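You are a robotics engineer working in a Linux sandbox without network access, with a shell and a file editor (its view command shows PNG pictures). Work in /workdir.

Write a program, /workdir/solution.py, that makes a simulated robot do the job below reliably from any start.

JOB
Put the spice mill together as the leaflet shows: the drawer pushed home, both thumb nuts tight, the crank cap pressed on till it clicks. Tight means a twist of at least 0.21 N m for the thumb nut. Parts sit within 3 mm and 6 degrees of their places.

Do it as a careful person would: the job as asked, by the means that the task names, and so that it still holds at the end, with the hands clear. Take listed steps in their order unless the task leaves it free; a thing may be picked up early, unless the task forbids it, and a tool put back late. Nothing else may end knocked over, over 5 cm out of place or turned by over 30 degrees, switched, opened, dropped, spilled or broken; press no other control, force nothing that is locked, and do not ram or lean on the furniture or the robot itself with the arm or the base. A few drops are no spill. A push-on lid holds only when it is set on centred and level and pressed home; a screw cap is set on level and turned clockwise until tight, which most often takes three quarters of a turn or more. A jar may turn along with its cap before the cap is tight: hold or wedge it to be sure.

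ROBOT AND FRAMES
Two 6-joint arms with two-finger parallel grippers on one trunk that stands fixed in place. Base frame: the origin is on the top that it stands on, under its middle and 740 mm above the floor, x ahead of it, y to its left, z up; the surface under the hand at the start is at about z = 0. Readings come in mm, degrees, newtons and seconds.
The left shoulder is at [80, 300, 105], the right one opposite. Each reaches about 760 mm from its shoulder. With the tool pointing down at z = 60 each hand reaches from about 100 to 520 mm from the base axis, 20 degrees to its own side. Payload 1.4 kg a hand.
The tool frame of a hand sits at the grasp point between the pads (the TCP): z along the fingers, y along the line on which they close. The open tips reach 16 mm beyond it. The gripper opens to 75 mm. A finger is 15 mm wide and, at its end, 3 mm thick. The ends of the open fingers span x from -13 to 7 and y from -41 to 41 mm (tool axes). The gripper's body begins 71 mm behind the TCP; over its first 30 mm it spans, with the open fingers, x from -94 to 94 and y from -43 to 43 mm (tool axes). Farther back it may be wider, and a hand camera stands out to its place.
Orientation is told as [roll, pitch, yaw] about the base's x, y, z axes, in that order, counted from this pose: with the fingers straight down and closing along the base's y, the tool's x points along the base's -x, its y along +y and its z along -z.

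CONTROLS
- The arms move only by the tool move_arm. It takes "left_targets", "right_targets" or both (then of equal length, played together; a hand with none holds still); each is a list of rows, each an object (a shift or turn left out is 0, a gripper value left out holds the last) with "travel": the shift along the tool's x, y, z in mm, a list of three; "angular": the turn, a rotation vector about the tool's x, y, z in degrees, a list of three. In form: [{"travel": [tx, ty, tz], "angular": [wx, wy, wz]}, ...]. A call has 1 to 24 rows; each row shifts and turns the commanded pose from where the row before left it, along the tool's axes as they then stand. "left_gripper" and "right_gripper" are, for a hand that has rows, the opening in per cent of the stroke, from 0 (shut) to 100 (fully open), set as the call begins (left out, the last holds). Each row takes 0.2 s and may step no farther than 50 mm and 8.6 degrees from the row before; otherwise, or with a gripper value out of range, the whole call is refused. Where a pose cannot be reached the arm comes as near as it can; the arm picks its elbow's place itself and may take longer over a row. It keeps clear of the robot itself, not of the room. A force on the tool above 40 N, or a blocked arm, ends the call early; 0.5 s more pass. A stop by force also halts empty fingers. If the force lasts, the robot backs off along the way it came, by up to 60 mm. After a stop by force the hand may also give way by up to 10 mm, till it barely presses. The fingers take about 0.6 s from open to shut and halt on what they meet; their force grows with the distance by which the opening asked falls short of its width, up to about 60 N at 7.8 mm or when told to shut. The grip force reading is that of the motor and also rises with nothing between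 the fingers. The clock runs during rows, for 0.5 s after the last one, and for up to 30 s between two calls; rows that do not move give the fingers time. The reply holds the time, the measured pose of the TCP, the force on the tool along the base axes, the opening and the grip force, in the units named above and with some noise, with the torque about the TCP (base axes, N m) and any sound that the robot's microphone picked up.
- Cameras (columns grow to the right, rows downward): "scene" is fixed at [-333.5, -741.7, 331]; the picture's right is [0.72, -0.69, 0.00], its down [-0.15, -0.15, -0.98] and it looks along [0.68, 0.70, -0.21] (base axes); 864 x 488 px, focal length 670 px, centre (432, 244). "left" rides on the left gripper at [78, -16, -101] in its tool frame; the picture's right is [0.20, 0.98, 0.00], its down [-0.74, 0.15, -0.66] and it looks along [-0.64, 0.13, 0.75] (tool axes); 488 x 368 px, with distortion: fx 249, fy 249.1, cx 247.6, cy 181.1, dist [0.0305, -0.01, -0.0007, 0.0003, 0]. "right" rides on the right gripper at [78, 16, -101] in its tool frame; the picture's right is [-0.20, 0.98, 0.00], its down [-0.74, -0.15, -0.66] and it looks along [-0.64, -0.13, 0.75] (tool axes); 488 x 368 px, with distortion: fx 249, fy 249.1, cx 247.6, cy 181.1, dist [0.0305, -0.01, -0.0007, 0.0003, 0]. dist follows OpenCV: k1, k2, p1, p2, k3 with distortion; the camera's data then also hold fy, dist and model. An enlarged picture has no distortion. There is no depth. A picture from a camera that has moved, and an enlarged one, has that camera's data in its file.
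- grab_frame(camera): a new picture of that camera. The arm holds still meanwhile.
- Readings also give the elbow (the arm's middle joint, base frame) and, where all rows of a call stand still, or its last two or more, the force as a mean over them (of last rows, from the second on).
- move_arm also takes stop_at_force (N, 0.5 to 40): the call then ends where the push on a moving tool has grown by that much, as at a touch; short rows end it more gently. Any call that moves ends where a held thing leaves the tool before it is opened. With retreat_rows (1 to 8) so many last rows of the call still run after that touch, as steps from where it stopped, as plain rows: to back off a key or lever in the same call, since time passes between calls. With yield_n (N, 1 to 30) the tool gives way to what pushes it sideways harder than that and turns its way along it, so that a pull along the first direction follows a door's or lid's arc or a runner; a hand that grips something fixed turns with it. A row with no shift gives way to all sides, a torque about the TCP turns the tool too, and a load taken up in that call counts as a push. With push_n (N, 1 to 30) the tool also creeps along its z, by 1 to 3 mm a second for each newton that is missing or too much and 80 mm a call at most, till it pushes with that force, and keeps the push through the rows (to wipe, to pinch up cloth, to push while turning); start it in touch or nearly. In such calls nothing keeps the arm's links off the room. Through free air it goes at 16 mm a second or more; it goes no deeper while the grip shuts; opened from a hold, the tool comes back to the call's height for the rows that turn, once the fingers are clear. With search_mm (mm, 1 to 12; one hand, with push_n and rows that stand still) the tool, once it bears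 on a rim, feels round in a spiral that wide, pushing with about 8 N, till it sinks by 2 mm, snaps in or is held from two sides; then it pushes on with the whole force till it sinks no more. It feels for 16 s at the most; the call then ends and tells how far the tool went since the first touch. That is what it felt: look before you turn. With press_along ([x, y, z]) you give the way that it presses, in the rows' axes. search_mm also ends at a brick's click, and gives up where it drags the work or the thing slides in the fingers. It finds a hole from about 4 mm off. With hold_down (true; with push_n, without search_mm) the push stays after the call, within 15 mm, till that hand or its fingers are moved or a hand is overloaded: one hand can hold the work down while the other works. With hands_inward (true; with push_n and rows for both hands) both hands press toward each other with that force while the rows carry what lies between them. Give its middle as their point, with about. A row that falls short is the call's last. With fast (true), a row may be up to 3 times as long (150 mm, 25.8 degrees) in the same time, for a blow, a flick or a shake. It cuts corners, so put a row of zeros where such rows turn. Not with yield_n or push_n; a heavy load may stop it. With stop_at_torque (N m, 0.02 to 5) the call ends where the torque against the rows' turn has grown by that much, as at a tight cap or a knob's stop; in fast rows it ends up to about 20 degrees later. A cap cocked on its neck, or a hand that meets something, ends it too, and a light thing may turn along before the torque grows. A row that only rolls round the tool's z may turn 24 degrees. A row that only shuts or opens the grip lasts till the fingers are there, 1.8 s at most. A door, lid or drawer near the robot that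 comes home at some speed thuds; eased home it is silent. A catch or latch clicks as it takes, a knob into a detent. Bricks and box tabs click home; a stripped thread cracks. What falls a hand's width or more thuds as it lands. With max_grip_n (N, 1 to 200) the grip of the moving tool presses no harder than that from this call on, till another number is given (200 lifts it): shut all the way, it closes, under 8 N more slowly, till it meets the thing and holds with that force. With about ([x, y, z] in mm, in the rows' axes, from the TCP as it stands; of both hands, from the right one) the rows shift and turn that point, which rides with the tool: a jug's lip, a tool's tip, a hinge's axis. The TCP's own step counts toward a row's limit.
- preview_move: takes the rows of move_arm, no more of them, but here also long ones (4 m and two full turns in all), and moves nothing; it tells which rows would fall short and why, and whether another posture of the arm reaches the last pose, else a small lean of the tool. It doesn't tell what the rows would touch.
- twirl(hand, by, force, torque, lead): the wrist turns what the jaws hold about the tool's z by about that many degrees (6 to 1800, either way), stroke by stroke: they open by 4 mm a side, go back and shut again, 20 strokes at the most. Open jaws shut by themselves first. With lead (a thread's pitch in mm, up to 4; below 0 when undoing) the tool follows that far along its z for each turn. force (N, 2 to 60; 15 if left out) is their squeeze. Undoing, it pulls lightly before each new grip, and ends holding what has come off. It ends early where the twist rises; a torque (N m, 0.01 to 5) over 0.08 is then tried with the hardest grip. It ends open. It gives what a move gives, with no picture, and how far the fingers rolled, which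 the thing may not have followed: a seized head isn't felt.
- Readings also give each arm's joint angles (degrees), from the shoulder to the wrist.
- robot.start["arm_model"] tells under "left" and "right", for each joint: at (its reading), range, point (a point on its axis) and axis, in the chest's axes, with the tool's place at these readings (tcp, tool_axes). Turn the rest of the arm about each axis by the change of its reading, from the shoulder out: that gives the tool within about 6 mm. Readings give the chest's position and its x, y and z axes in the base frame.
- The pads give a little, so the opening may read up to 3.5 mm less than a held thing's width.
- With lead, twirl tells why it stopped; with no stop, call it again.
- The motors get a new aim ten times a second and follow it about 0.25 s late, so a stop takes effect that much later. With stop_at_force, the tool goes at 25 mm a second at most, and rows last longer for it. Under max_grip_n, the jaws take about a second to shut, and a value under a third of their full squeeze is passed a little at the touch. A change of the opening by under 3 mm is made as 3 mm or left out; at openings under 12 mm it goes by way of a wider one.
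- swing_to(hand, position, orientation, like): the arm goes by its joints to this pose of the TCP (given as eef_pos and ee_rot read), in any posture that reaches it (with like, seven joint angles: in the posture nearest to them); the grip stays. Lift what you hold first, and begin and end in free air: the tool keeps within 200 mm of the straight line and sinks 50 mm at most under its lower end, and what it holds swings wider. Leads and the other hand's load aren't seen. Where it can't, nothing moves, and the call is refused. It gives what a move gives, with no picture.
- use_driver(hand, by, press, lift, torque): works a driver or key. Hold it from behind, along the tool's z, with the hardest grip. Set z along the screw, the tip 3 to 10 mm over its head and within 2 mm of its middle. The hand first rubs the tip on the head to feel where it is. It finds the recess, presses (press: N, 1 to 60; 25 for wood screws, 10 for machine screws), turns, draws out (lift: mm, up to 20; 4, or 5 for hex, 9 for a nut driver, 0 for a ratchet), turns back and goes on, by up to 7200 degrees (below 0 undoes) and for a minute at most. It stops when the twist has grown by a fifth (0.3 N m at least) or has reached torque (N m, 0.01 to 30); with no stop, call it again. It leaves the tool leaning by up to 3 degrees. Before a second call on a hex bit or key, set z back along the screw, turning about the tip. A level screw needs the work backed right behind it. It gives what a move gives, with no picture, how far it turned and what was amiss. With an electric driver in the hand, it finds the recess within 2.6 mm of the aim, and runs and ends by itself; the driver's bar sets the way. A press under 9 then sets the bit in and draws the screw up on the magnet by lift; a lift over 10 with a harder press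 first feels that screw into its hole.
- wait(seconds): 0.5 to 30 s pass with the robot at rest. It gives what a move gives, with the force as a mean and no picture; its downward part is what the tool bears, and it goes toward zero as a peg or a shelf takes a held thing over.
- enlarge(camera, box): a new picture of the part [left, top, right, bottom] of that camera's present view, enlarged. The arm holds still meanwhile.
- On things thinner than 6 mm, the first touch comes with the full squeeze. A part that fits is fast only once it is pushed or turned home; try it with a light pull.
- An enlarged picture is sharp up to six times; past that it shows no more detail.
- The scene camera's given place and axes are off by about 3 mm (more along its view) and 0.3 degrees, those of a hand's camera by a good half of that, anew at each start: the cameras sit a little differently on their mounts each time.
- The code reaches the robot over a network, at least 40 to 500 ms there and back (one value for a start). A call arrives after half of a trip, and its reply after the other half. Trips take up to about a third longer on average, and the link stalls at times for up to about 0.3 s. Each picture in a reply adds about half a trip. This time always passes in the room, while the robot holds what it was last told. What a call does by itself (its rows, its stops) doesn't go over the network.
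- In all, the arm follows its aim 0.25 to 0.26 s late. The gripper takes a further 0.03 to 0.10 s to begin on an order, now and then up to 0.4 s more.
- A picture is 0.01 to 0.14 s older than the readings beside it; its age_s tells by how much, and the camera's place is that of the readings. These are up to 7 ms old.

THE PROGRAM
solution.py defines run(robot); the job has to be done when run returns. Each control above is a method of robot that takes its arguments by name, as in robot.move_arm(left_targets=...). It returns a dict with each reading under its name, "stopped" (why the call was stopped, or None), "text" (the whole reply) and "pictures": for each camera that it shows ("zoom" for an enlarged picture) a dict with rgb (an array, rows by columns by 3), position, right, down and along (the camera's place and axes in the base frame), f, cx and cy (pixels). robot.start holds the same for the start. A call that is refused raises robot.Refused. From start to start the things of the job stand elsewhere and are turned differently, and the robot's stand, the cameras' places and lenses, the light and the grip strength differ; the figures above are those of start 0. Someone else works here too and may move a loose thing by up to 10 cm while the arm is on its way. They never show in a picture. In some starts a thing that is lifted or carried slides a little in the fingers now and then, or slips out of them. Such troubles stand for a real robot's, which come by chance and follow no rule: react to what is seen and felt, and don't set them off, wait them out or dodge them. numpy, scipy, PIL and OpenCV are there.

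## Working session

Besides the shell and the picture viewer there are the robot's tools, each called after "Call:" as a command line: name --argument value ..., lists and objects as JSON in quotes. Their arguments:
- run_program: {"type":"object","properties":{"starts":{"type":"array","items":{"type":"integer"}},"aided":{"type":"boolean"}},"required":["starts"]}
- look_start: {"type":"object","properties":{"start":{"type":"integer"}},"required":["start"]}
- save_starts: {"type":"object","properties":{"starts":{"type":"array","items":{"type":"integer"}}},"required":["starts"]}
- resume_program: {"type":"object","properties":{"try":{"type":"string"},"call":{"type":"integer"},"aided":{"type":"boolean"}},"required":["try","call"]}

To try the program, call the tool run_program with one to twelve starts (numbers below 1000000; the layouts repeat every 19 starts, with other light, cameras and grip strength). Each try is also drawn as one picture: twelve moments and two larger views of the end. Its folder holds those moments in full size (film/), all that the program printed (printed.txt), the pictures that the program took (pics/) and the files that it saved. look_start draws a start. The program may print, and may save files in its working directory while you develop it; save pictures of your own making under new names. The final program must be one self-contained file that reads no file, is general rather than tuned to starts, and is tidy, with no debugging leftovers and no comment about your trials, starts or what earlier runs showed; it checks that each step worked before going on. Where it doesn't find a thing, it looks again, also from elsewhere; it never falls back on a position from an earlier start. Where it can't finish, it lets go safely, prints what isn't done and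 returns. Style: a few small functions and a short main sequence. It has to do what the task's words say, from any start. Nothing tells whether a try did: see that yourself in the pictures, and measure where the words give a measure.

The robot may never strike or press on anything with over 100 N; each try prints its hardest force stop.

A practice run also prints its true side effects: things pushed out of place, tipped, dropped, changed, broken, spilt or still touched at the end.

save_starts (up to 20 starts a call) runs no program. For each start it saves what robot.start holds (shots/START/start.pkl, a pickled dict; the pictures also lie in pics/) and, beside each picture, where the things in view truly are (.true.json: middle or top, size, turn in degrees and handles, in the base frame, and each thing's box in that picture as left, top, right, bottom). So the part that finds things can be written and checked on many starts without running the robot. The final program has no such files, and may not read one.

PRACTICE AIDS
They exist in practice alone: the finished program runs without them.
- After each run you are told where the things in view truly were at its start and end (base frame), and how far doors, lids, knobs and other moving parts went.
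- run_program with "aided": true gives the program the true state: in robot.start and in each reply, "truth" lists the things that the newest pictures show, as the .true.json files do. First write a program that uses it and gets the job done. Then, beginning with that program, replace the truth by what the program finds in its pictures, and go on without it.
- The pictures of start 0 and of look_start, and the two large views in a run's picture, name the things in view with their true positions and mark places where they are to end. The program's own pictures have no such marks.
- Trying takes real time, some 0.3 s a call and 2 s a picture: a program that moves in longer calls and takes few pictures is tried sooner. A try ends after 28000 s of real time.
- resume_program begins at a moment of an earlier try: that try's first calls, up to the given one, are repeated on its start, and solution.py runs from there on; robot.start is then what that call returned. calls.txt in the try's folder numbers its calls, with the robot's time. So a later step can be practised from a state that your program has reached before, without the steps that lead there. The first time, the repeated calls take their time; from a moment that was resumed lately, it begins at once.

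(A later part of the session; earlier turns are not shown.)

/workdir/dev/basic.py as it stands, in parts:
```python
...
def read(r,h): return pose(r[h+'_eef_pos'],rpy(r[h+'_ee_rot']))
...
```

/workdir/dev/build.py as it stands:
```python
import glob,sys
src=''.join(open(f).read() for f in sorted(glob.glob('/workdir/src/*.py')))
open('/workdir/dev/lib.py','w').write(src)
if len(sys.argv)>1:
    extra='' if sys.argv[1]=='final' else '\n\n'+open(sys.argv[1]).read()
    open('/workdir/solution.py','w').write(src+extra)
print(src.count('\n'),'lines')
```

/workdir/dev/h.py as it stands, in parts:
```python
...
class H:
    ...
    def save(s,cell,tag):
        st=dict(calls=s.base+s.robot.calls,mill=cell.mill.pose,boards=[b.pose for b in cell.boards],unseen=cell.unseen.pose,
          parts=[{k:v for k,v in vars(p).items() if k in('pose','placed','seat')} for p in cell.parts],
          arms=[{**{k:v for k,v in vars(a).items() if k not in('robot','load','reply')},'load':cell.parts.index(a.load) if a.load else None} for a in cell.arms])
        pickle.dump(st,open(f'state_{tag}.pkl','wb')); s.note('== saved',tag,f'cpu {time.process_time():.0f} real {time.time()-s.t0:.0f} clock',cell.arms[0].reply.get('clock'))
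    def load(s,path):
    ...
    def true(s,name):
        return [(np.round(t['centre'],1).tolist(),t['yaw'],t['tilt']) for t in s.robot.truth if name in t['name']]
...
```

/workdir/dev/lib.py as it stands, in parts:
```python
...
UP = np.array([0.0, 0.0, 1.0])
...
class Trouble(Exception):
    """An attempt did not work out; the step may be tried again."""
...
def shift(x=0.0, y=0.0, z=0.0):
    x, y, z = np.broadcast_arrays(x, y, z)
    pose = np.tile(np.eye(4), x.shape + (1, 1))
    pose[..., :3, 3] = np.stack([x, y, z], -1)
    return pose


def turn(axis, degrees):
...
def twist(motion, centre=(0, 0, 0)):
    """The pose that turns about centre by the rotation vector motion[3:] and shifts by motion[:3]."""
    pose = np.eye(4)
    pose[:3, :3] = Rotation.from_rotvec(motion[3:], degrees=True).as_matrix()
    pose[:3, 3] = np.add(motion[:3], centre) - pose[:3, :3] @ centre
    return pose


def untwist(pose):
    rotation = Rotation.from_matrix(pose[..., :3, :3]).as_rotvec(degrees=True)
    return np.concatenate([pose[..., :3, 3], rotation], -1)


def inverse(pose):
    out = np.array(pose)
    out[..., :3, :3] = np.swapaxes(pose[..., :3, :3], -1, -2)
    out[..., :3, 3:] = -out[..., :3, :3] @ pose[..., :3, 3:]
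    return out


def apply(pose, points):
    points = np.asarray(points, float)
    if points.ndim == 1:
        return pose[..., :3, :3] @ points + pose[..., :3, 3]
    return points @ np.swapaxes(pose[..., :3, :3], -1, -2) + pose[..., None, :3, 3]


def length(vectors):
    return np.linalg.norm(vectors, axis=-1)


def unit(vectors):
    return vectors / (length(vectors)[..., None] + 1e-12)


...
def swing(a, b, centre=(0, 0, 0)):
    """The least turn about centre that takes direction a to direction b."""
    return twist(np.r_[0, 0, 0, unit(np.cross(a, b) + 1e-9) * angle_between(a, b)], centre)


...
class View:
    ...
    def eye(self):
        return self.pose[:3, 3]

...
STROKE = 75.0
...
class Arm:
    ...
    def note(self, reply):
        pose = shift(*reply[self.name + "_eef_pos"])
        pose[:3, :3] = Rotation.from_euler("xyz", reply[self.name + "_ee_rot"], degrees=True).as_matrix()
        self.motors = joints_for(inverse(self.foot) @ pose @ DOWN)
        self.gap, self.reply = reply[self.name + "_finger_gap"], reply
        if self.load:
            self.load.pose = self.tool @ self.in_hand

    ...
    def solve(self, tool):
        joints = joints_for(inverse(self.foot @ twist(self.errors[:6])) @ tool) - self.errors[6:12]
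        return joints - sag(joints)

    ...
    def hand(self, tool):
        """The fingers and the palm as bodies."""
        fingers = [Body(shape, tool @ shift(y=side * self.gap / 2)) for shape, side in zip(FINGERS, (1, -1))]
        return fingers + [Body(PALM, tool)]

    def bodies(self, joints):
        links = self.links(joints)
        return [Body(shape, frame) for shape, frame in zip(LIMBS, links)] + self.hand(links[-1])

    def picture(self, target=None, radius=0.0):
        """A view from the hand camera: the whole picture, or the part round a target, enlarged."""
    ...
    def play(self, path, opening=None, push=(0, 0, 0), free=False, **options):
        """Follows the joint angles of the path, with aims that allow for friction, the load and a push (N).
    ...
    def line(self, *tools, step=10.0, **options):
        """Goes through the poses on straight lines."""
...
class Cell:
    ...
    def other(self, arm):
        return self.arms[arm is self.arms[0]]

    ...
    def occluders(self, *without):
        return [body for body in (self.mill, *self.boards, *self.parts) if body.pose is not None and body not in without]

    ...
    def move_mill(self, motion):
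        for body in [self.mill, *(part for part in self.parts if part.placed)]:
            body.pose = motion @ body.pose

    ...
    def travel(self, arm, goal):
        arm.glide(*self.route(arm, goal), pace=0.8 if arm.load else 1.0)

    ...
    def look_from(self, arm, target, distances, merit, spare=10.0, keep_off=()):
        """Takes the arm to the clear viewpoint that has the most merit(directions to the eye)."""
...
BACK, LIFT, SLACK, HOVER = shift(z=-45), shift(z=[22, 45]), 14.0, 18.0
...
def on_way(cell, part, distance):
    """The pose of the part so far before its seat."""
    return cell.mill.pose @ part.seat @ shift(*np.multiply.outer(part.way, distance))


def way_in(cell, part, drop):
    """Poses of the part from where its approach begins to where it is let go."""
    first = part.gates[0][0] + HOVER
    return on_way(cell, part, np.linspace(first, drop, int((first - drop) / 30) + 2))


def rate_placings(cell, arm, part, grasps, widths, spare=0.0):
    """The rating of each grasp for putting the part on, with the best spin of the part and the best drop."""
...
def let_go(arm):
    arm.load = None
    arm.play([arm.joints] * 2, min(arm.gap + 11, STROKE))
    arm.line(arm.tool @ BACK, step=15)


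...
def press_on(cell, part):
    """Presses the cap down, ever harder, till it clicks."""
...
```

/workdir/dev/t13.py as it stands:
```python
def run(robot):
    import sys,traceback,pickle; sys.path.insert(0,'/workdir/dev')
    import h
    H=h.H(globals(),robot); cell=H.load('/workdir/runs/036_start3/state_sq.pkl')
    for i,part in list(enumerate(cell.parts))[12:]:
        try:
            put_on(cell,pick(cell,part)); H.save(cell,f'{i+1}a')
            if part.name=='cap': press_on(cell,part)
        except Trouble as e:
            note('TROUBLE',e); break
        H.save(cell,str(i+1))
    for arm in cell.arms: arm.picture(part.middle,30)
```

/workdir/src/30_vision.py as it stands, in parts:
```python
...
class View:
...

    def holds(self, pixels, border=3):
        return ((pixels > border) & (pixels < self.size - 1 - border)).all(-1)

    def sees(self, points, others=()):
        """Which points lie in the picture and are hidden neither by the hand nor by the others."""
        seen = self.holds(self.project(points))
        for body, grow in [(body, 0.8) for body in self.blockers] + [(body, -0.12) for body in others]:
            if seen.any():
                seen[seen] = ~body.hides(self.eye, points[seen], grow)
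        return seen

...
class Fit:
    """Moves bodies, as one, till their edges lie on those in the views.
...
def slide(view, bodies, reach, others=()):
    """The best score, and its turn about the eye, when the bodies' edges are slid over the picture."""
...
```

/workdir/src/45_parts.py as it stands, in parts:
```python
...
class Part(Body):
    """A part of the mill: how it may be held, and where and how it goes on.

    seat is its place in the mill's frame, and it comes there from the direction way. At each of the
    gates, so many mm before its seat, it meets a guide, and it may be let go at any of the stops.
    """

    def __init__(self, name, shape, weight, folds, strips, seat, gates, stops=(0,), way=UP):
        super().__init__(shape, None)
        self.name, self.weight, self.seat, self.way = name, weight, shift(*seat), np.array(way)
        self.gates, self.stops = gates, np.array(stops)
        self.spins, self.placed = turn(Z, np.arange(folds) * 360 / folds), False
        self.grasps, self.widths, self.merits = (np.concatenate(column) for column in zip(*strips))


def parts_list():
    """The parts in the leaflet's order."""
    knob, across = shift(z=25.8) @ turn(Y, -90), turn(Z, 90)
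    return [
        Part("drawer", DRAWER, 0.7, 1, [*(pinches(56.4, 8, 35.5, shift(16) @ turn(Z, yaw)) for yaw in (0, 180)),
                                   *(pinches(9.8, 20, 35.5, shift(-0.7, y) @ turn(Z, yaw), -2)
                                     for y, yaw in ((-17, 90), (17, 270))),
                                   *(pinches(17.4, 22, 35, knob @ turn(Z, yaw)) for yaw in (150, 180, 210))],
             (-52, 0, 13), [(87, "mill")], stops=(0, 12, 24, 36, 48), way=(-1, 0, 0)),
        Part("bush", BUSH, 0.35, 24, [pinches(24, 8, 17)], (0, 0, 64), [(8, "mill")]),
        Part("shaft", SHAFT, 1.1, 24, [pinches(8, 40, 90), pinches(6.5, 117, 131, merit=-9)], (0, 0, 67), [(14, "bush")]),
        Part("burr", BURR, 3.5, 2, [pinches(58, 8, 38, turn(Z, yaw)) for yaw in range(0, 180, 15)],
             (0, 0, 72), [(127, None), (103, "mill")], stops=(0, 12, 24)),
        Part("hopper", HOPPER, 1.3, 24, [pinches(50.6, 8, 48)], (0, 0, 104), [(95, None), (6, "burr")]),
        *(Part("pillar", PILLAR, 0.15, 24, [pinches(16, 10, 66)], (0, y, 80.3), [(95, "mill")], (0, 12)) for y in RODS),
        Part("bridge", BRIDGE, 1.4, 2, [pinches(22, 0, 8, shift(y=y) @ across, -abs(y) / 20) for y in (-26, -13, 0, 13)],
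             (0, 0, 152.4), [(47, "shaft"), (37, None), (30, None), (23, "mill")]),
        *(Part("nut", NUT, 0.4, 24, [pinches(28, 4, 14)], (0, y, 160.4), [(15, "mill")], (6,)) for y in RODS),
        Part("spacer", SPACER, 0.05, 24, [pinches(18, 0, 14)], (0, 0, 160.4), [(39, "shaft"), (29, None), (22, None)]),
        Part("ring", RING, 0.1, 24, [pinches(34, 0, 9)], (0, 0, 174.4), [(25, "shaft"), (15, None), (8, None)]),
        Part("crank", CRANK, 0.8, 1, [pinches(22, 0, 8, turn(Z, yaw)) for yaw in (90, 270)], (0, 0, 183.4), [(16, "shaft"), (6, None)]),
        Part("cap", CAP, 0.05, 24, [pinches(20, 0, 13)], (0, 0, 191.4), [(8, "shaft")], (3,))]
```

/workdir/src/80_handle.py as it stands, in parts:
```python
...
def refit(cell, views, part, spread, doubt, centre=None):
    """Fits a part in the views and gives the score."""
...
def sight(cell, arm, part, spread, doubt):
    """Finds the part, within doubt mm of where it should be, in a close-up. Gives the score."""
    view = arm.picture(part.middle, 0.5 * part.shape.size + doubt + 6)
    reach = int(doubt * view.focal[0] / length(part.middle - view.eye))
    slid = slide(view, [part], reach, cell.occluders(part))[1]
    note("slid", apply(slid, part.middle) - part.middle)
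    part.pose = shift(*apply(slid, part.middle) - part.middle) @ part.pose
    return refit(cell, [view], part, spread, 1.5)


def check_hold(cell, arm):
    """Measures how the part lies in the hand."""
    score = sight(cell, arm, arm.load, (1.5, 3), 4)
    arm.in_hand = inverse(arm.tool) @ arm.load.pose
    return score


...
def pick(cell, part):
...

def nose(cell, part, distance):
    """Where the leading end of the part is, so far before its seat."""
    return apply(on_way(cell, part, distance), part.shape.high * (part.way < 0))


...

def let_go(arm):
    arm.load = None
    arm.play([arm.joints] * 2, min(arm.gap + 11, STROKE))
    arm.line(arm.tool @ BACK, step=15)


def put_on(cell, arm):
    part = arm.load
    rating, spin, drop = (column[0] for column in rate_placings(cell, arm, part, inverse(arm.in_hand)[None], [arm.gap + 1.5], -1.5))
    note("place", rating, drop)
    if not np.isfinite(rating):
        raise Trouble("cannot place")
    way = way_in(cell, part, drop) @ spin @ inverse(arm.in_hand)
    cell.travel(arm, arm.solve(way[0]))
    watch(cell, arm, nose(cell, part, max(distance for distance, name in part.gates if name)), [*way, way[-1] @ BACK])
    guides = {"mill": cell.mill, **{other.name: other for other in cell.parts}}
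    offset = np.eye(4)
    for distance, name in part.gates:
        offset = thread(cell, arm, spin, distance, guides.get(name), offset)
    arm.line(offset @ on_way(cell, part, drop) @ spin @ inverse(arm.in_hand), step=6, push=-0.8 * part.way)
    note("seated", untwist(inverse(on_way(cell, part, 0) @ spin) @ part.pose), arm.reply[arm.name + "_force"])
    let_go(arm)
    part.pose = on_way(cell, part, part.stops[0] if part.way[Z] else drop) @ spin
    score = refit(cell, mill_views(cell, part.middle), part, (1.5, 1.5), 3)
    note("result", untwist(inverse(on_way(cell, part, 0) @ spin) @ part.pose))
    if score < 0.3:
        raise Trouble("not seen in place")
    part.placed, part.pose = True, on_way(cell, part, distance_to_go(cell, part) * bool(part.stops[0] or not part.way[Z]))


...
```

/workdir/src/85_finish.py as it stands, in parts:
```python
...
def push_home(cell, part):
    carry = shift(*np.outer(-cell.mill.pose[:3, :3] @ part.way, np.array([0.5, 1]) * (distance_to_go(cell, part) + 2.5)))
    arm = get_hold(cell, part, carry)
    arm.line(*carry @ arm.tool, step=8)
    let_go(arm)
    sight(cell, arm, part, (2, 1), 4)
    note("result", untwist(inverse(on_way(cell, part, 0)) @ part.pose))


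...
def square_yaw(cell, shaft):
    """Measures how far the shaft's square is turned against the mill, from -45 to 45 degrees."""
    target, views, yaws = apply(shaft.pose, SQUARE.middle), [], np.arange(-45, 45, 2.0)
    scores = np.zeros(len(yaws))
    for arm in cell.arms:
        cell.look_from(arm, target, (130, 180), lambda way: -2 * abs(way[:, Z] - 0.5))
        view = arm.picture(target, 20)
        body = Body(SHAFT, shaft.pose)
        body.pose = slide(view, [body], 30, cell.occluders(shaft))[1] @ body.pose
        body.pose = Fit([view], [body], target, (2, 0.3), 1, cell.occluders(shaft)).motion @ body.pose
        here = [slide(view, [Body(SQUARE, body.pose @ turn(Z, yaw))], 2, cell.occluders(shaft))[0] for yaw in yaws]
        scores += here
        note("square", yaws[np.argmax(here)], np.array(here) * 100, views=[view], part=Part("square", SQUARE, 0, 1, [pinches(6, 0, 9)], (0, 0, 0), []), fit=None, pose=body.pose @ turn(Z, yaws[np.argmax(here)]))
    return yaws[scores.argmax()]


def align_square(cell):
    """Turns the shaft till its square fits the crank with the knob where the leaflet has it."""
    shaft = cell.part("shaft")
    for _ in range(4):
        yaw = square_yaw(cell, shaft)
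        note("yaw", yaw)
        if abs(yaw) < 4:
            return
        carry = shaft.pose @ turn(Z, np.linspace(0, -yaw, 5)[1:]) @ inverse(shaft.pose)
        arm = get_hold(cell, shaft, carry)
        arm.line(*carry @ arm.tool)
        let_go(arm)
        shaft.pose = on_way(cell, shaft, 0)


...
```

```bash
cd /workdir/runs/038_start3; grep -v -E ' (slid) ' notes.txt | cut -c1-190 | tail -n +8
```

```text
377 mill 0.55 [ 1.1 0.7 0. -0. -0. -0.1]
377 anchor 0.64 [-0.2 0.  0.1 -0. -0.1 0. ]
377 anchor 0.62 [-0.7 -0.1 -0.3 -0.  0.  0. ]
377 fit crank 0.49 [ 0.8 0.7 -0.4 -0.1 0.1 -0. ]
377 fit shaft 0.46 [-0.4 -0.6 0.3 0.4 -0.3 0. ]
377 miss [1.9 2.9 6.7] [-2.8 -0.9] [-0.1 0.2 0.1]
379 lined [-0.1 0.1 1.9]
380 hop 0 16 [-0.1 1.3 -3.7] [2. 1. 1.1]
381 hop 0 6 [1.4 1.3 1.4] [1.5 0.2 2.6]
382 hop 1 6 [2.8 2. 2. ] [0.9 1.1 1.2]
383 hop 2 6 [3.1 2.4 0.6] [-2.4 -0.8 -0.3]
384 hop 3 6 [2.7 2.5 0.6] [-3.3 -0.8 -2.4]
385 hop 4 6 [1.5 2.5 0.8] [-1.2 -0.4 0.1]
386 hop 5 6 [0.4 2.3 0.8] [-3.5 -1. -1.3]
387 hop 6 6 [1. 1.6 0.6] [-2.8 -1.4 -0.3]
388 hop 7 6 [1.9 2.1 0.7] [-1.7 -0.5 0. ]
389 hop 8 6 [2.9 2.4 0.5] [-2.7 -0.1 -0.4]
390 hop 9 6 [2.9 2.6 0.5] [-2.4 -0.3 0.1]
391 hop 10 6 [1.6 3.2 0.9] [-1. -0.6 1.2]
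392 hop 11 6 [0.4 2. 0.6] [-1.7 -0.7 -0.4]
393 hop 12 6 [1. 1.5 0.6] [-1.6 -1.3 -1. ]
394 hop 13 6 [1.6 2.1 0.6] [-1.1 -0.3 -0.1]
395 hop 14 6 [2.6 1.5 0.8] [-2.4 -0.6 -1.2]
395 TROUBLE the crank does not go on
```

```bash
cd /workdir; python3 -c "
import pickle,numpy as np
s=pickle.load(open('runs/036_start3/state_sq.pkl','rb')); p=s['parts'][2]['pose']; print(np.degrees(np.arctan2(p[1,0],p[0,0])), p[:3,2], p[:3,3]-s['mill'][:3,3])"
```

```text
132.9555461987205 [-0.01056327  0.00993522  0.99989485] [-0.68880641 -1.14767547 67.6495905 ]
```

```bash
cd /workdir; python3 - <<'E'
f='src/85_finish.py'; s=open(f).read()
s=s.replace('''    for _ in range(4):
        yaw = square_yaw(cell, shaft)''','''    for _ in range(4):
        shaft.pose = on_way(cell, shaft, 0)
        yaw = square_yaw(cell, shaft)''').replace('''        let_go(arm)
        shaft.pose = on_way(cell, shaft, 0)
''','''        let_go(arm)
''').replace("np.array(here) * 100, ","100 * max(here), 100 * np.median(here), ")
open(f,'w').write(s)
E
sed -i "s/^            put_on/            if part.name=='crank': align_square(cell); H.save(cell,'sq'); note(str(H.true('shaft')))\n            put_on/" dev/t13.py; python3 dev/build.py dev/t13.py; python3 -c "import solution"
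```

```text
1280 lines
```

Call:
resume_program --try "036_start3" --call 361 --aided true

```text
start 3: the program ran to its end; ended at 799 s after 51 calls; force stops 0; side effects: none; picture: runs/039_start3/film.png
truly, at the start (base frame, mm): spice drawer middle [311.0, 249.0, 35.0], turned -173.0 degrees; brass bush middle [244.0, 164.0, 21.0], turned 32.0 degrees; burr shaft middle [504.0, 207.0, 78.0], turned 145.0 degrees; ring burr middle [454.0, 339.0, 31.0], turned 116.0 degrees; copper hopper middle [358.0, 142.0, 36.0], turned 109.0 degrees; black pillar middle [465.0, -374.0, 48.0], turned -90.0 degrees; black pillar middle [465.0, -434.0, 48.0], turned -90.0 degrees; bridge bar middle [265.0, -325.0, 24.0], turned -90.0 degrees; white spacer middle [365.0, -446.0, 19.0], turned 159.0 degrees; red grind ring middle [216.0, -303.0, 15.0], turned -52.0 degrees; mill crank middle [400.0, -314.0, 41.0], turned -90.0 degrees; thumb nut middle [479.0, -247.0, 19.0], turned 161.0 degrees; thumb nut middle [447.0, -298.0, 19.0], turned -18.0 degrees; red crank cap middle [308.0, -456.0, 21.0], turned 112.0 degrees; cream burr board middle [368.0, 251.0, 14.0], turned -87.0 degrees; cream parts board middle [365.0, -355.0, 13.0], turned -90.0 degrees
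truly, at the end (base frame, mm): spice drawer middle [360.0, -40.0, 35.0], turned -92.0 degrees; burr shaft middle [388.0, -40.0, 133.0], turned 92.0 degrees; ring burr middle [388.0, -40.0, 91.0], turned 89.0 degrees; copper hopper middle [388.0, -41.0, 128.0], turned 59.0 degrees; black pillar middle [389.0, 9.0, 116.0], turned -91.0 degrees; black pillar middle [387.0, -88.0, 116.0], turned -1.0 degrees; bridge bar middle [388.0, -40.0, 157.0], turned -91.0 degrees; white spacer middle [388.0, -40.0, 168.0], turned -122.0 degrees; red grind ring middle [388.0, -41.0, 180.0], turned 130.0 degrees; mill crank middle [389.0, -79.0, 200.0], turned -87.0 degrees; thumb nut middle [447.0, -298.0, 19.0], turned -18.0 degrees; red crank cap middle [308.0, -456.0, 21.0], turned 112.0 degrees; mill body middle [371.0, -40.0, 87.0], turned -91.0 degrees; mill leaflet middle [634.0, -60.0, 133.0], turned -91.0 degrees; cream burr board middle [368.0, 251.0, 14.0], turned -87.0 degrees; cream parts board middle [365.0, -355.0, 13.0], turned -90.0 degrees
```

```bash
cd /workdir/runs/039_start3; grep -v -E ' (slid|anchor) ' notes.txt | cut -c1-190
```

```text
363 square 43.00 65.06 35.42
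365 square 43.00 62.13 43.46
365 yaw 43.00
365 hold shaft right 3.50 [ 0.5 0.5 -0.7]
369 fit shaft 0.41 [-0.3 0.3 0.1 0.1 -0. -0. ]
371 fit shaft 0.52 [ 0.2 0.2 -0.1 -0.1 0.1 0. ]
372 at grasp [ 0.5 0.4 0.4 -0.  0.1 -0.1] [95.1 0. 95.8]
373 gripped 4.60 6.50 55.30 [ 0.4 -0.3 0.2 0. -0. -0. ]
378 square 3.00 60.60 30.74
380 square -1.00 63.25 34.15
380 yaw 1.00
380 == saved sq cpu 9 real 50 clock 740.90
380 [([388.0, -39.0, 133.0], 91.0, 0)]
380 pick crank right 10.80 [ 0.  0.7 -0.7] -0.67
385 fit crank 0.55 [-0.3 -1.4 0.7 -0.5 -0.  0. ]
387 fit crank 0.58 [-0.2 0.  0.1 0.5 -0.5 0.1]
391 at grasp [ 1.1 0.2 -0.2 0.1 0. -0.2] [ 7.5 0. 18.2]
392 gripped 21.20 22.00 52.50 [ 1.2 -0.2 -0.3 0.2 0. -0.3]
394 fit crank 0.60 [-0.5 -1.1 0.5 -0. -0.3 0.7]
394 place 4.17 0
399 mill 0.46 [ 0.3 -0.8 -0. -0. -0.  1. ]
399 fit crank 0.51 [-0.1 -1.  0.1 -0.1 0.4 -0.1]
399 fit shaft 0.47 [ 0.2 -0.6 -0.1 0.5 0.2 0. ]
399 miss [-2.  2.1 9.3] [ 0.4 -1.1] [ 0.3 0.3 -1.2]
402 lined [-0.5 -0.2 3.7]
403 hop 0 16 [-1.3 -0.2 -2.4] [2.1 1.9 1.6]
404 hop 1 16 [-1.4 0.5 -3. ] [1.6 0. 1. ]
405 hop 0 6 [-1.4 0.6 -2.9] [1.2 1.4 0.7]
406 seated [-1.3 -0.4 0.1 0.  0.1 0.2] [0.6 1. 2. ]
410 mill 0.50 [ 0.9 -0.7 0.  0. -0. -0.9]
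410 fit crank 0.24 [-0.7 0.2 -0.4 -0.8 -0.5 0.1]
410 result [-2.1 0.5 -0.9 -0.8 -0.5 1.1]
410 TROUBLE not seen in place
```

```bash
cd /workdir; python3 - <<'E'
def sub(f,a,b,n=1):
    s=open(f).read(); assert a in s,(f,a); open(f,'w').write(s.replace(a,b,n))
P='src/45_parts.py'
sub(P,'''    gates, so many mm before its seat, it meets a guide, and it may be let go at any of the stops.
''','''    gates, so many mm before its seat, it meets a guide. It may be let go at any of the stops, and
    then settles by the motion slump.
''')
sub(P,'stops=(0,), way=UP):','stops=(0,), way=UP, slump=np.eye(4)):')
sub(P,'self.gates, self.stops = gates, np.array(stops)','self.gates, self.stops, self.slump = gates, np.array(stops), slump')
sub(P,'[(16, "shaft"), (6, None)])','[(16, "shaft"), (6, None)],\n             slump=twist((0, 0, 0, 8, 0, 0), (0, -13, 0)))')
sub(P,'[(8, "shaft")], (3,))','[(8, "shaft")], (4,))')
H='src/80_handle.py'
sub(H,'if part.way[Z] else drop) @ spin','if part.way[Z] else drop) @ part.slump @ spin')
sub(H,'bool(part.stops[0] or not part.way[Z]))','bool(part.stops[0] or not part.way[Z])) @ part.slump')
E
cat > dev/t13.py <<'E'
def run(robot):
    import sys,traceback,pickle; sys.path.insert(0,'/workdir/dev')
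    import h
    H=h.H(globals(),robot); cell=H.load('/workdir/runs/039_start3/state_sq.pkl')
    for i,part in list(enumerate(cell.parts))[12:]:
        try:
            put_on(cell,pick(cell,part)); H.save(cell,f'{i+1}a'); note(str(H.true('crank')))
            if part.name=='cap': press_on(cell,part)
        except Trouble as e:
            note('TROUBLE',e); break
        H.save(cell,str(i+1))
    for arm in cell.arms: arm.picture(part.middle,30)
E
python3 dev/build.py dev/t13.py; python3 -c "import solution"
```

```text
1282 lines
```

Call:
resume_program --try "039_start3" --call 380 --aided true

```text
start 3: the program ran to its end; ended at 887 s after 77 calls; force stops 0; side effects: mill cap is still touched; picture: runs/040_start3/film.png
truly, at the start (base frame, mm): spice drawer middle [311.0, 249.0, 35.0], turned -173.0 degrees; brass bush middle [244.0, 164.0, 21.0], turned 32.0 degrees; burr shaft middle [504.0, 207.0, 78.0], turned 145.0 degrees; ring burr middle [454.0, 339.0, 31.0], turned 116.0 degrees; copper hopper middle [358.0, 142.0, 36.0], turned 109.0 degrees; black pillar middle [465.0, -374.0, 48.0], turned -90.0 degrees; black pillar middle [465.0, -434.0, 48.0], turned -90.0 degrees; bridge bar middle [265.0, -325.0, 24.0], turned -90.0 degrees; white spacer middle [365.0, -446.0, 19.0], turned 159.0 degrees; red grind ring middle [216.0, -303.0, 15.0], turned -52.0 degrees; mill crank middle [400.0, -314.0, 41.0], turned -90.0 degrees; thumb nut middle [479.0, -247.0, 19.0], turned 161.0 degrees; thumb nut middle [447.0, -298.0, 19.0], turned -18.0 degrees; red crank cap middle [308.0, -456.0, 21.0], turned 112.0 degrees; cream burr board middle [368.0, 251.0, 14.0], turned -87.0 degrees; cream parts board middle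 [365.0, -355.0, 13.0], turned -90.0 degrees
truly, at the end (base frame, mm): spice drawer middle [360.0, -40.0, 35.0], turned -92.0 degrees; burr shaft middle [389.0, -40.0, 133.0], turned 90.0 degrees; ring burr middle [388.0, -40.0, 91.0], turned 89.0 degrees; copper hopper middle [388.0, -41.0, 128.0], turned 59.0 degrees; black pillar middle [389.0, 9.0, 116.0], turned -91.0 degrees; black pillar middle [387.0, -88.0, 116.0], turned -1.0 degrees; bridge bar middle [389.0, -40.0, 157.0], turned -91.0 degrees; white spacer middle [389.0, -40.0, 167.0], turned -122.0 degrees; red grind ring middle [390.0, -41.0, 180.0], turned 129.0 degrees; mill crank middle [389.0, -78.0, 200.0], turned -90.0 degrees; thumb nut middle [447.0, -298.0, 19.0], turned -18.0 degrees; red crank cap middle [388.0, -35.0, 208.0], turned -167.0 degrees; mill body middle [371.0, -40.0, 87.0], turned -91.0 degrees; mill leaflet middle [634.0, -60.0, 133.0], turned -91.0 degrees; cream burr board middle [368.0, 251.0, 14.0], turned -87.0 degrees; cream parts board middle [365.0, -355.0, 13.0], turned -90.0 degrees
```

```bash
cd /workdir/runs/040_start3; grep -v -E ' (slid|anchor) ' notes.txt | cut -c1-190 | tail -n +10
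```

```text
397 fit shaft 0.47 [-0.6 0.1 0. -0.1 -0.5 0. ]
397 miss [2.2 1.1 7.5] [-1.1 0.2] [-0. -0.1 0.5]
401 lined [ 1.2 -0.3 2.4]
402 hop 0 16 [-0.3 1.4 -5.5] [2.5 0.6 1.5]
403 hop 0 6 [-0.1 -0.4 -5.6] [ 1.  0.7 -0.4]
404 seated [-1.2 0.4 -0.1 0.2 -0. -0. ] [0.2 0. 0.8]
408 mill 0.49 [ 3.2 -2.6 0. -0. -0. -0.2]
408 fit crank 0.40 [-2. -1.6 0.2 2.9 -1.6 0.9]
408 result [-5.6 1.4 4. 11. -1.4 1.2]
408 == saved 13a cpu 6 real 86 clock 777.30
408 [([388.0, -80.0, 200.0], -88.0, 11), ([308.0, -456.0, 21.0], 112.0, 0)]
408 == saved 13 cpu 6 real 86 clock 777.30
408 pick cap right 18.98 [ 0.8 0.1 -0.6] -0.81
412 fit cap 0.66 [-0.8 0.1 0.2 -0.2 0. -0. ]
414 fit cap 0.78 [-0.8 0.1 0.1 0. -0.2 -0. ]
417 at grasp [-0.4 -0.1 -0.3 -0.  0.1 -0. ] [ 8.4 0. 16.5]
418 gripped 18.60 20.00 46.80 [-0.5 -0.4 -0.5 -0.  0.1 -0.1]
420 fit cap 0.78 [-0.7 0.1 -0. -0.  0.3 -0. ]
420 place 6.40 4
426 mill 0.61 [-2.3 -0.3 -0.  0. -0.  0.3]
426 fit cap 0.58 [ 0.2 0.3 -0.1 -0.1 -0.3 -0. ]
426 fit shaft 0.25 [-0.7 0.4 -0.2 -0.3 -0.6 -0. ]
426 miss [6.7 0.5 5.5] [-2.6 1. ] [ 0.  0.2 -0.3]
429 lined [0.4 0. 2. ]
430 hop 0 8 [2.4 2.2 0. ] [ 1.6 -0.2 2.8]
431 hop 1 8 [1.4 2.2 0.1] [1.5 0.2 1.6]
432 hop 2 8 [1.8 1. 0.1] [1.9 1.2 3.1]
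433 hop 3 8 [3.6 3. 0. ] [1.2 0.2 1.9]
434 hop 4 8 [ 0.  1.7 -0.1] [1.9 0.4 3.5]
437 mill 0.22 [ 2.2 0.1 0.  0.  0. -1.3]
437 fit cap 0.33 [ 1.8 -1.3 0.2 0.8 -0.2 0. ]
437 fit shaft 0.25 [-0.4 -0.1 -0.1 0.1 -0.3 0. ]
437 miss [-0.3 -1.4 3.9] [-3.4 1. ] [-0.8 0.2 1.4]
439 lined [0.5 0.4 2.5]
440 hop 5 8 [3.1 1.9 0. ] [-0.9 0.3 1.7]
441 hop 6 8 [ 2.3 3.1 -0.2] [ 0.9 -0.4 3.4]
442 hop 7 8 [0.5 1.4 0. ] [ 2.5 -0.1 3.8]
443 hop 8 8 [2.5 2.5 0.1] [ 1.6 -0.3 2.6]
444 hop 9 8 [1.1 2.7 0. ] [2.1 0.3 1.6]
447 mill 0.20 [ 1.  1.4 0.  0. -0. -1.3]
447 fit cap 0.32 [ 1.  0.6 -0. -0.3 -0.1 -0. ]
447 fit shaft 0.29 [-0. -0.1 -0.1 0.1 -0.  0. ]
447 miss [-0.1 0.8 5. ] [-3.4 0.8] [ 0.2 -0.  1.4]
450 lined [-0.7 -0.2 1.5]
451 hop 10 8 [ 1.5 1.9 -0.1] [0.2 0.3 1.6]
452 hop 11 8 [ 1.7 3.4 -0.1] [1.4 0.3 3.6]
453 hop 12 8 [-1.1 2.7 -0.1] [1.1 0.3 2.5]
454 hop 13 8 [2.6 4.6 0.2] [ 0.9 -0.2 2.5]
455 hop 14 8 [0.7 3. 0.1] [2.2 0.1 2.4]
455 TROUBLE the cap does not go on
```

```bash
cd /workdir/runs/040_start3; python3 - <<'E'
import cv2,numpy as np,glob
ims=[cv2.imread(f) for f in ['fit0408_crank.jpg','fit0426_shaft.jpg','fit0437_shaft.jpg']]
ims.append(np.hstack([cv2.imread(f) for f in sorted(glob.glob('pics/*.png'))[-2:]]))
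cv2.imwrite('/tmp/a.png',np.hstack([np.vstack(ims[:2]),np.vstack(ims[2:])]))
E
```

```text
(no output)
```

View /tmp/a.png

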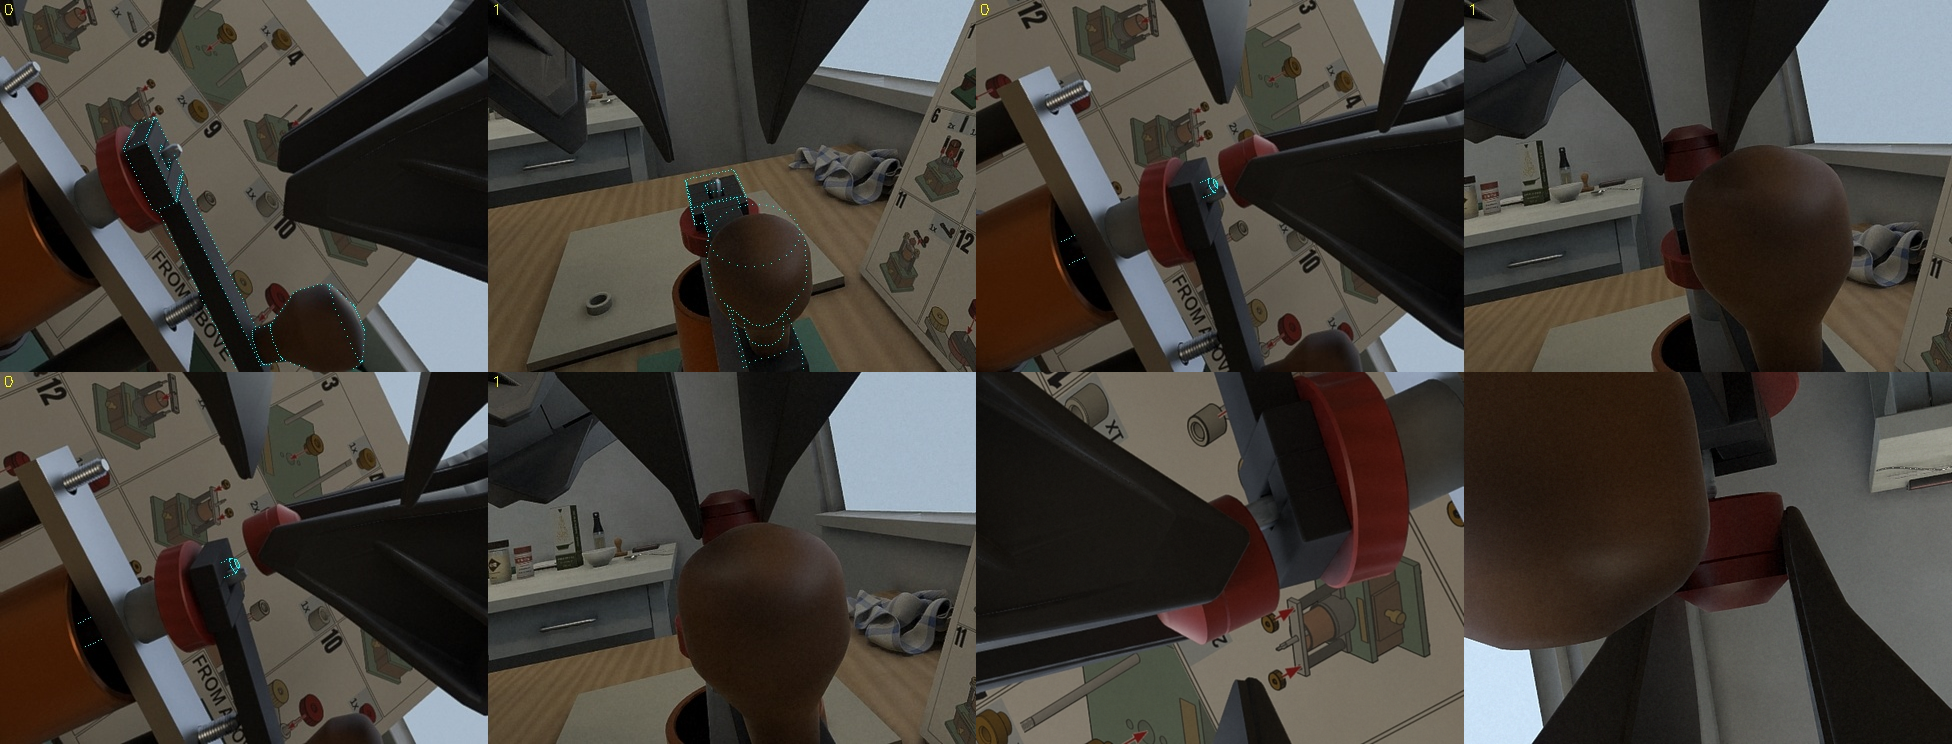

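```bash
cd /workdir; python3 - <<'E'
def sub(f,a,b,n=1):
    s=open(f).read(); assert a in s,(f,a); open(f,'w').write(s.replace(a,b,n))
sub('src/45_parts.py','twist((0, 0, 0, 8, 0, 0), (0, -13, 0))','twist((0, 0, 0, 11, 0, 0), (0, -13, 0))')
f='src/80_handle.py'; s=open(f).read()
a=s.index('def nose(')
open(f,'w').write(s[:a]+'''def let_go(arm):
    arm.load = None
    arm.play([arm.joints] * 2, min(arm.gap + 11, STROKE))
    arm.line(arm.tool @ BACK, step=15)
''')
open('src/82_place.py','w').write('''

# ---------------------------------------------------------------- putting parts on

def anchor(cell, views, target):
    """Sets each view right by the mill as it stands round the target, and brings the mill's pose up to date."""
    fixed = [cell.mill, *(part for part in cell.parts if part.placed and part.name not in ("bush", "shaft", "crank"))]
    others = cell.occluders(*fixed)
    slides = [slide(view, fixed, view.pixels(6, target), others) for view in views]
    note("slides", [s for s, _ in slides], *[apply(m, target) - target for _, m in slides])
    if max(score for score, _ in slides) < 0.25:
        raise Trouble("the mill is not where it was")
    slides = [slid if score > 0.2 else np.eye(4) for score, slid in slides]
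    drift = shift(*np.mean([apply(slid, target) - target for slid in slides], 0)[:2])
    for view, slid in zip(views, slides):
        view.pose = drift @ inverse(slid) @ view.pose
    cell.move_mill(drift)
    fit = Fit(views, fixed, target, (1, 1, 0.01, 0.01, 0.01, 0.7), 1.5, others)
    note("mill", fit.score, untwist(shift(*-target) @ fit.motion @ shift(*target)))
    cell.move_mill(fit.motion)
    for view in views:
        fit = Fit([view], fixed, target, (1.0, 0.2), 1.5, others)
        note("anchor", fit.score, untwist(shift(*-target) @ fit.motion @ shift(*target)))
        view.pose = inverse(fit.motion) @ view.pose
    return views


class Placing:
    """Takes the part that an arm holds over its guides to its seat, while the other arm watches."""

    def __init__(self, cell, arm):
        self.cell, self.arm, self.part, self.offset = cell, arm, arm.load, np.eye(4)
        self.lead = self.part.shape.high * (self.part.way < 0)
        plan = rate_placings(cell, arm, self.part, inverse(arm.in_hand)[None], [arm.gap + 1.5], -1.5)
        self.rating, self.spin, self.stop = (column[0] for column in plan)
        note("place", self.rating, self.stop)

    def tool(self, distance, aside=(0, 0), yaw=0.0):
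        pose = self.offset @ on_way(self.cell, self.part, distance) @ shift(*swing(UP, self.part.way)[:3, :2] @ aside)
        return pose @ turn(Z, yaw) @ self.spin @ inverse(self.arm.in_hand)

    def nose(self, distance):
        """Where the leading end of the part belongs, so far before its seat."""
        return apply(on_way(self.cell, self.part, distance), self.lead)

    def miss(self, distance):
        there = self.offset @ on_way(self.cell, self.part, distance)
        return apply(inverse(there) @ self.part.pose, self.lead) - self.lead

    def watch(self, target, eye):
        """Brings the other hand's camera to where it sees the target from the side, across the view from the eye."""
        arm, across = self.arm, unit(eye - target)
        tools = way_in(self.cell, self.part, self.stop) @ self.spin @ inverse(arm.in_hand)
        keep_off = [body for tool in [*tools, tools[-1] @ BACK] for body in arm.bodies(arm.solve(tool))[2:]]
        self.cell.look_from(self.cell.other(arm), target, (150, 240),
                            lambda way: -abs(way @ across) - abs(way[:, Z] - 0.3), keep_off=keep_off)

    def line_up(self, distance, guide, thorough):
        """Measures the held part and its guide, and brings the one just before the other."""
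        cell, arm, part, target = self.cell, self.arm, self.part, self.nose(distance)
        arm.line(self.tool(distance + 6))
        views = [hand.picture(target, 62) for hand in (arm, cell.other(arm))]
        if thorough or not views[0].sees(target + 3 * (np.eye(3) - 0.3), [*cell.occluders(guide, cell.mill)]).any():
            self.watch(target, views[1].eye)
            views.append(cell.other(arm).picture(target, 62))
        anchor(cell, views, target)
        refit(cell, views, part, (2, 2), 4)
        arm.in_hand, self.offset = inverse(arm.tool) @ part.pose, np.eye(4)
        if guide is not cell.mill:
            guide.pose = on_way(cell, guide, 0)
            refit(cell, views, guide, (0.5, 1), 2.5 if cell.part("bridge").placed else 4, guide.pose[:3, 3])
            self.offset = shift(*(apply(guide.pose, (target - guide.pose[:3, 3]) * UP) - self.nose(distance))[:2])
        note("miss", self.miss(distance), self.offset[:2, 3], untwist(inverse(on_way(cell, part, 0) @ self.spin) @ part.pose)[3:])
        for _ in range(4):
            arm.line(self.tool(distance + 2.5), free=True)
            if length(np.cross(self.miss(distance), part.way)) < 0.8:
                break
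        note("lined", self.miss(distance))

    def thread(self, distance, guide):
        """Passes the part over a guide: it lines up, if the guide is named, and hops about till it sinks."""
        deep = max(distance - 5.5, -2)
        for hop in range(15):
            if self.miss(distance) @ self.part.way < -2.5:
                return
            if guide and hop % 5 == 0:
                self.line_up(distance, guide, hop > 0)
            aside = 0.9 * np.sqrt(hop % 5 + hop // 5 * (hop % 5 > 0)) * np.array([np.cos(2.4 * hop), np.sin(2.4 * hop)])
            wiggle = [self.tool(deep, 2.2 * np.sin((2 * t + hop, 3 * t)), 4 * np.sin(t))
                      for t in np.arange(0, 6.3, 0.35) if hop > 1 and not guide]
            self.arm.line(self.tool(distance + 2.5, aside), self.tool(deep, aside), *wiggle, step=2.5 if guide else 6)
            note("hop", hop, distance, self.miss(distance), self.arm.reply[self.arm.name + "_force"])
        raise Trouble(f"the {self.part.name} does not go on")

    def run(self):
        cell, arm, part = self.cell, self.arm, self.part
        cell.travel(arm, arm.solve(self.tool(part.gates[0][0] + HOVER)))
        check_hold(cell, arm)
        self.watch(self.nose(max(distance for distance, name in part.gates if name)), (arm.tool @ arm.mount)[:3, 3])
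        for distance, name in part.gates:
            self.thread(distance, name and (cell.mill if name == "mill" else cell.part(name)))
        arm.line(self.tool(self.stop), step=6, push=-0.8 * part.way)
        note("seated", self.miss(0), arm.reply[arm.name + "_force"])
        let_go(arm)
        part.pose = on_way(cell, part, part.stops[0] if part.way[Z] else self.stop) @ part.slump @ self.spin


def put_on(cell, arm):
    part = arm.load
    placing = Placing(cell, arm)
    if not np.isfinite(placing.rating):
        raise Trouble("cannot place")
    placing.run()
    score = refit(cell, anchor(cell, [arm.picture(part.middle, 62) for arm in cell.arms], part.middle), part, (1.5, 1.5), 3)
    note("result", untwist(inverse(on_way(cell, part, 0) @ placing.spin) @ part.pose))
    if score < 0.3:
        raise Trouble("not seen in place")
    part.placed, part.pose = True, on_way(cell, part, distance_to_go(cell, part) * bool(part.stops[0] or not part.way[Z])) @ part.slump


def distance_to_go(cell, part):
    return (inverse(on_way(cell, part, 0)) @ part.pose)[:3, 3] @ part.way
''')
sub('src/30_vision.py','''    def holds(self''','''    def pixels(self, size, point):
        """How many pixels a size in mm covers at the point."""
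        return int(size * self.focal[0] / length(point - self.eye))

    def holds(self''')
sub('src/80_handle.py','''    reach = int(doubt * view.focal[0] / length(part.middle - view.eye))
    slid = slide(view, [part], reach, cell.occluders(part))[1]''','''    slid = slide(view, [part], view.pixels(doubt, part.middle), cell.occluders(part))[1]''')
E
cat > dev/t13.py <<'E'
def run(robot):
    import sys,traceback,pickle; sys.path.insert(0,'/workdir/dev')
    import h
    H=h.H(globals(),robot); cell=H.load('/workdir/runs/040_start3/state_13.pkl')
    cell.mill.pose=cell.backdrop.pose=pickle.load(open('/workdir/runs/039_start3/state_sq.pkl','rb'))['mill']
    for p in cell.parts:
        if p.placed: p.pose=on_way(cell,p,0)@p.slump
    for i,part in list(enumerate(cell.parts))[13:]:
        try:
            put_on(cell,pick(cell,part)); H.save(cell,f'{i+1}a'); note(str(H.true('crank')))
            if part.name=='cap': press_on(cell,part)
        except Trouble as e:
            note('TROUBLE',e); break
        H.save(cell,str(i+1))
    for arm in cell.arms: arm.picture(part.middle,30)
    note(str(H.true('crank')))
E
python3 dev/build.py dev/t13.py; python3 -c "import solution"
```

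```text
1306 lines
```

Call:
resume_program --try "040_start3" --call 408 --aided true

```text
start 3: the program ran to its end; ended at 921 s after 67 calls; force stops 0; side effects: none; picture: runs/041_start3/film.png
truly, at the start (base frame, mm): spice drawer middle [311.0, 249.0, 35.0], turned -173.0 degrees; brass bush middle [244.0, 164.0, 21.0], turned 32.0 degrees; burr shaft middle [504.0, 207.0, 78.0], turned 145.0 degrees; ring burr middle [454.0, 339.0, 31.0], turned 116.0 degrees; copper hopper middle [358.0, 142.0, 36.0], turned 109.0 degrees; black pillar middle [465.0, -374.0, 48.0], turned -90.0 degrees; black pillar middle [465.0, -434.0, 48.0], turned -90.0 degrees; bridge bar middle [265.0, -325.0, 24.0], turned -90.0 degrees; white spacer middle [365.0, -446.0, 19.0], turned 159.0 degrees; red grind ring middle [216.0, -303.0, 15.0], turned -52.0 degrees; mill crank middle [400.0, -314.0, 41.0], turned -90.0 degrees; thumb nut middle [479.0, -247.0, 19.0], turned 161.0 degrees; thumb nut middle [447.0, -298.0, 19.0], turned -18.0 degrees; red crank cap middle [308.0, -456.0, 21.0], turned 112.0 degrees; cream burr board middle [368.0, 251.0, 14.0], turned -87.0 degrees; cream parts board middle [365.0, -355.0, 13.0], turned -90.0 degrees
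truly, at the end (base frame, mm): spice drawer middle [360.0, -40.0, 35.0], turned -92.0 degrees; burr shaft middle [388.0, -39.0, 134.0], turned 101.0 degrees; ring burr middle [388.0, -40.0, 91.0], turned 89.0 degrees; copper hopper middle [388.0, -41.0, 128.0], turned 59.0 degrees; black pillar middle [389.0, 8.0, 116.0], turned -91.0 degrees; black pillar middle [387.0, -88.0, 116.0], turned -1.0 degrees; bridge bar middle [388.0, -40.0, 157.0], turned -91.0 degrees; white spacer middle [388.0, -39.0, 168.0], turned -113.0 degrees; red grind ring middle [388.0, -40.0, 179.0], turned 139.0 degrees; mill crank middle [394.0, -76.0, 202.0], turned -79.0 degrees; thumb nut middle [478.0, -247.0, 19.0], turned 161.0 degrees; thumb nut middle [447.0, -298.0, 19.0], turned -18.0 degrees; red crank cap middle [388.0, -40.0, 201.0], turned -176.0 degrees; mill body middle [371.0, -40.0, 87.0], turned -91.0 degrees; mill leaflet middle [634.0, -60.0, 133.0], turned -91.0 degrees; cream burr board middle [368.0, 251.0, 14.0], turned -87.0 degrees
```

```bash
cd /workdir/runs/041_start3; grep -v -E ' (slid) ' notes.txt | cut -c1-190 | tail -n +6
```

```text
419 fit cap 0.59 [-0.2 0.  0.  0.1 -0.  0. ]
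419 place 6.22 4
422 fit cap 0.57 [ 0.1 0.1 -0.1 -0.4 0.1 0.1]
426 slides [0.6 0.5] [-1.4 0.3 -1.1] [-1.7 -2.6 -0.3]
426 mill 0.39 [-0.1 0.3 -0.  0. -0. -1. ]
426 anchor 0.40 [ 0.5 -0. -0.  0. -0. -0. ]
426 anchor 0.49 [-0.4 1.  0.2 0.1 -0. -0. ]
426 fit cap 0.47 [-0.9 -0.  0.3 -1. -0.6 0.1]
426 fit shaft 0.31 [ 0.4 0.8 0.3 -0.6 0.3 0. ]
426 miss [0. 2.5 4.6] [0.8 1.4] [0.8 1. 1.7]
428 lined [-0.1 -0.1 1.7]
429 hop 0 8 [3.9 3.2 0.8] [1.9 0.6 2.6]
430 hop 1 8 [1.7 3.1 0.6] [1.7 0.5 3.8]
431 hop 2 8 [1.8 3.2 0.7] [0.5 0.6 2.4]
432 hop 3 8 [2.5 3.6 0.5] [ 0.9 -0.3 2.4]
433 hop 4 8 [0.4 3.7 0.5] [1.6 0.2 3.2]
439 slides [0.6 0.6 0.5] [-0.1 -0. -0.3] [0.6 0.1 1.5] [-0.5 0.3 -1. ]
439 mill 0.49 [ 0.1 0.3 0. -0. -0. -0.5]
439 anchor 0.58 [ 0.1 -0.1 -0.1 0. -0. -0.1]
439 anchor 0.55 [-1.4 0.3 0.9 -0. -0.  0. ]
439 anchor 0.50 [-0.  0.2 0.1 -0.1 0. -0. ]
439 fit cap 0.51 [ 1.2 0.2 0.1 1.3 -0.4 0. ]
439 fit shaft 0.33 [-0.2 -0.7 0.5 0.5 -0.2 -0. ]
439 miss [1.6 4.1 4.7] [-0.4 -1.3] [-1.2 0.3 0.8]
443 lined [-0.4 0.7 2.4]
444 hop 5 8 [ 1.2 1.9 -4.4] [-0.6 0.1 -0.1]
445 seated [-0.1 0.3 3.4] [-0.3 -0.4 0.6]
449 slides [0.5 0.6] [-1.3 0.6 -0.7] [ 0.3 -0.1 -0. ]
449 mill 0.51 [ 0.2 0.4 -0. -0. -0.  0.2]
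449 anchor 0.49 [-0.1 -0.3 -0.2 -0.  0.  0. ]
449 anchor 0.59 [-0.1 -0. -0.  0. -0. -0. ]
449 fit cap 0.58 [-0.5 -1.5 -1.5 1. -0.4 0. ]
449 result [ 0.  2.  2.5 -1.  0.3 -0.2]
449 == saved 14a cpu 16 real 176 clock 858.50
449 [([388.0, -79.0, 199.0], -89.0, 11), ([388.0, -42.0, 202.0], 179.0, 5)]
449 hold cap right 36.64 [ 0.5 0.1 -0.9]
454 fit cap 0.44 [-0.5 -0.  0.2 0.5 0.1 0. ]
456 fit cap 0.43 [-0. -0.  0.1 0.2 -0.1 0. ]
460 at grasp [ 0.4 1.8 0.1 -0.1 -0.1 -0.1] [ 4.7 -0. 17.1]
461 gripped 18.80 20.00 52.10 [ 0.  1.4 0.1 -0.2 -0.3 -0. ]
462 press 4 1.90 [0.4 1.2 2.8] [ 1.5 1.1 0.3 -0.1 0.3 -0.1] 
463 press 8 0.50 [-0.3 0.  6. ] [ 0.5 -0.8 1.3 0.  0.3 0.1] 1.0]]
464 press 12 -0.70 [-0.4 0.9 10.6] [ 1.6 0.5 0.5 0.  0.3 -0.1] 1.0]]
465 press 16 -2.87 [ 1.4 -0.3 15.4] [ 1.4 -0.6 1.6 0.3 0.3 -0.2] 1.0]]
heard: snap
466 press 20 -4.05 [-0.1 0.2 18.8] [ 0.2 -1.8 1.2 0.2 0.2 0.1] 1.0]]
467 press 24 -7.23 [ 0.8 0.9 22.9] [ 2.8 0.9 2.1 0.2 0.5 -0.3] 1.0]]
468 press 28 -10.92 [ 1.1 -0.1 26.3] [ 1.9 1.  3.1 0.1 0.5 -0.3] 1.0]]
469 press 32 -11.71 [ 0.5 0.7 31.4] [ 0.2 -1.  0.8 0.1 0.1 0. ] 1.0]]
470 press 36 -13.03 [-0.1 0.3 36.1] [ 0.8 1.2 1.1 -0.1 -0. -0.1] .0001, 1.0]]
473 == saved 14 cpu 20 real 288 clock 886.90
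475 [([394.0, -76.0, 202.0], -79.0, 4), ([388.0, -40.0, 201.0], -176.0, 1)]
```

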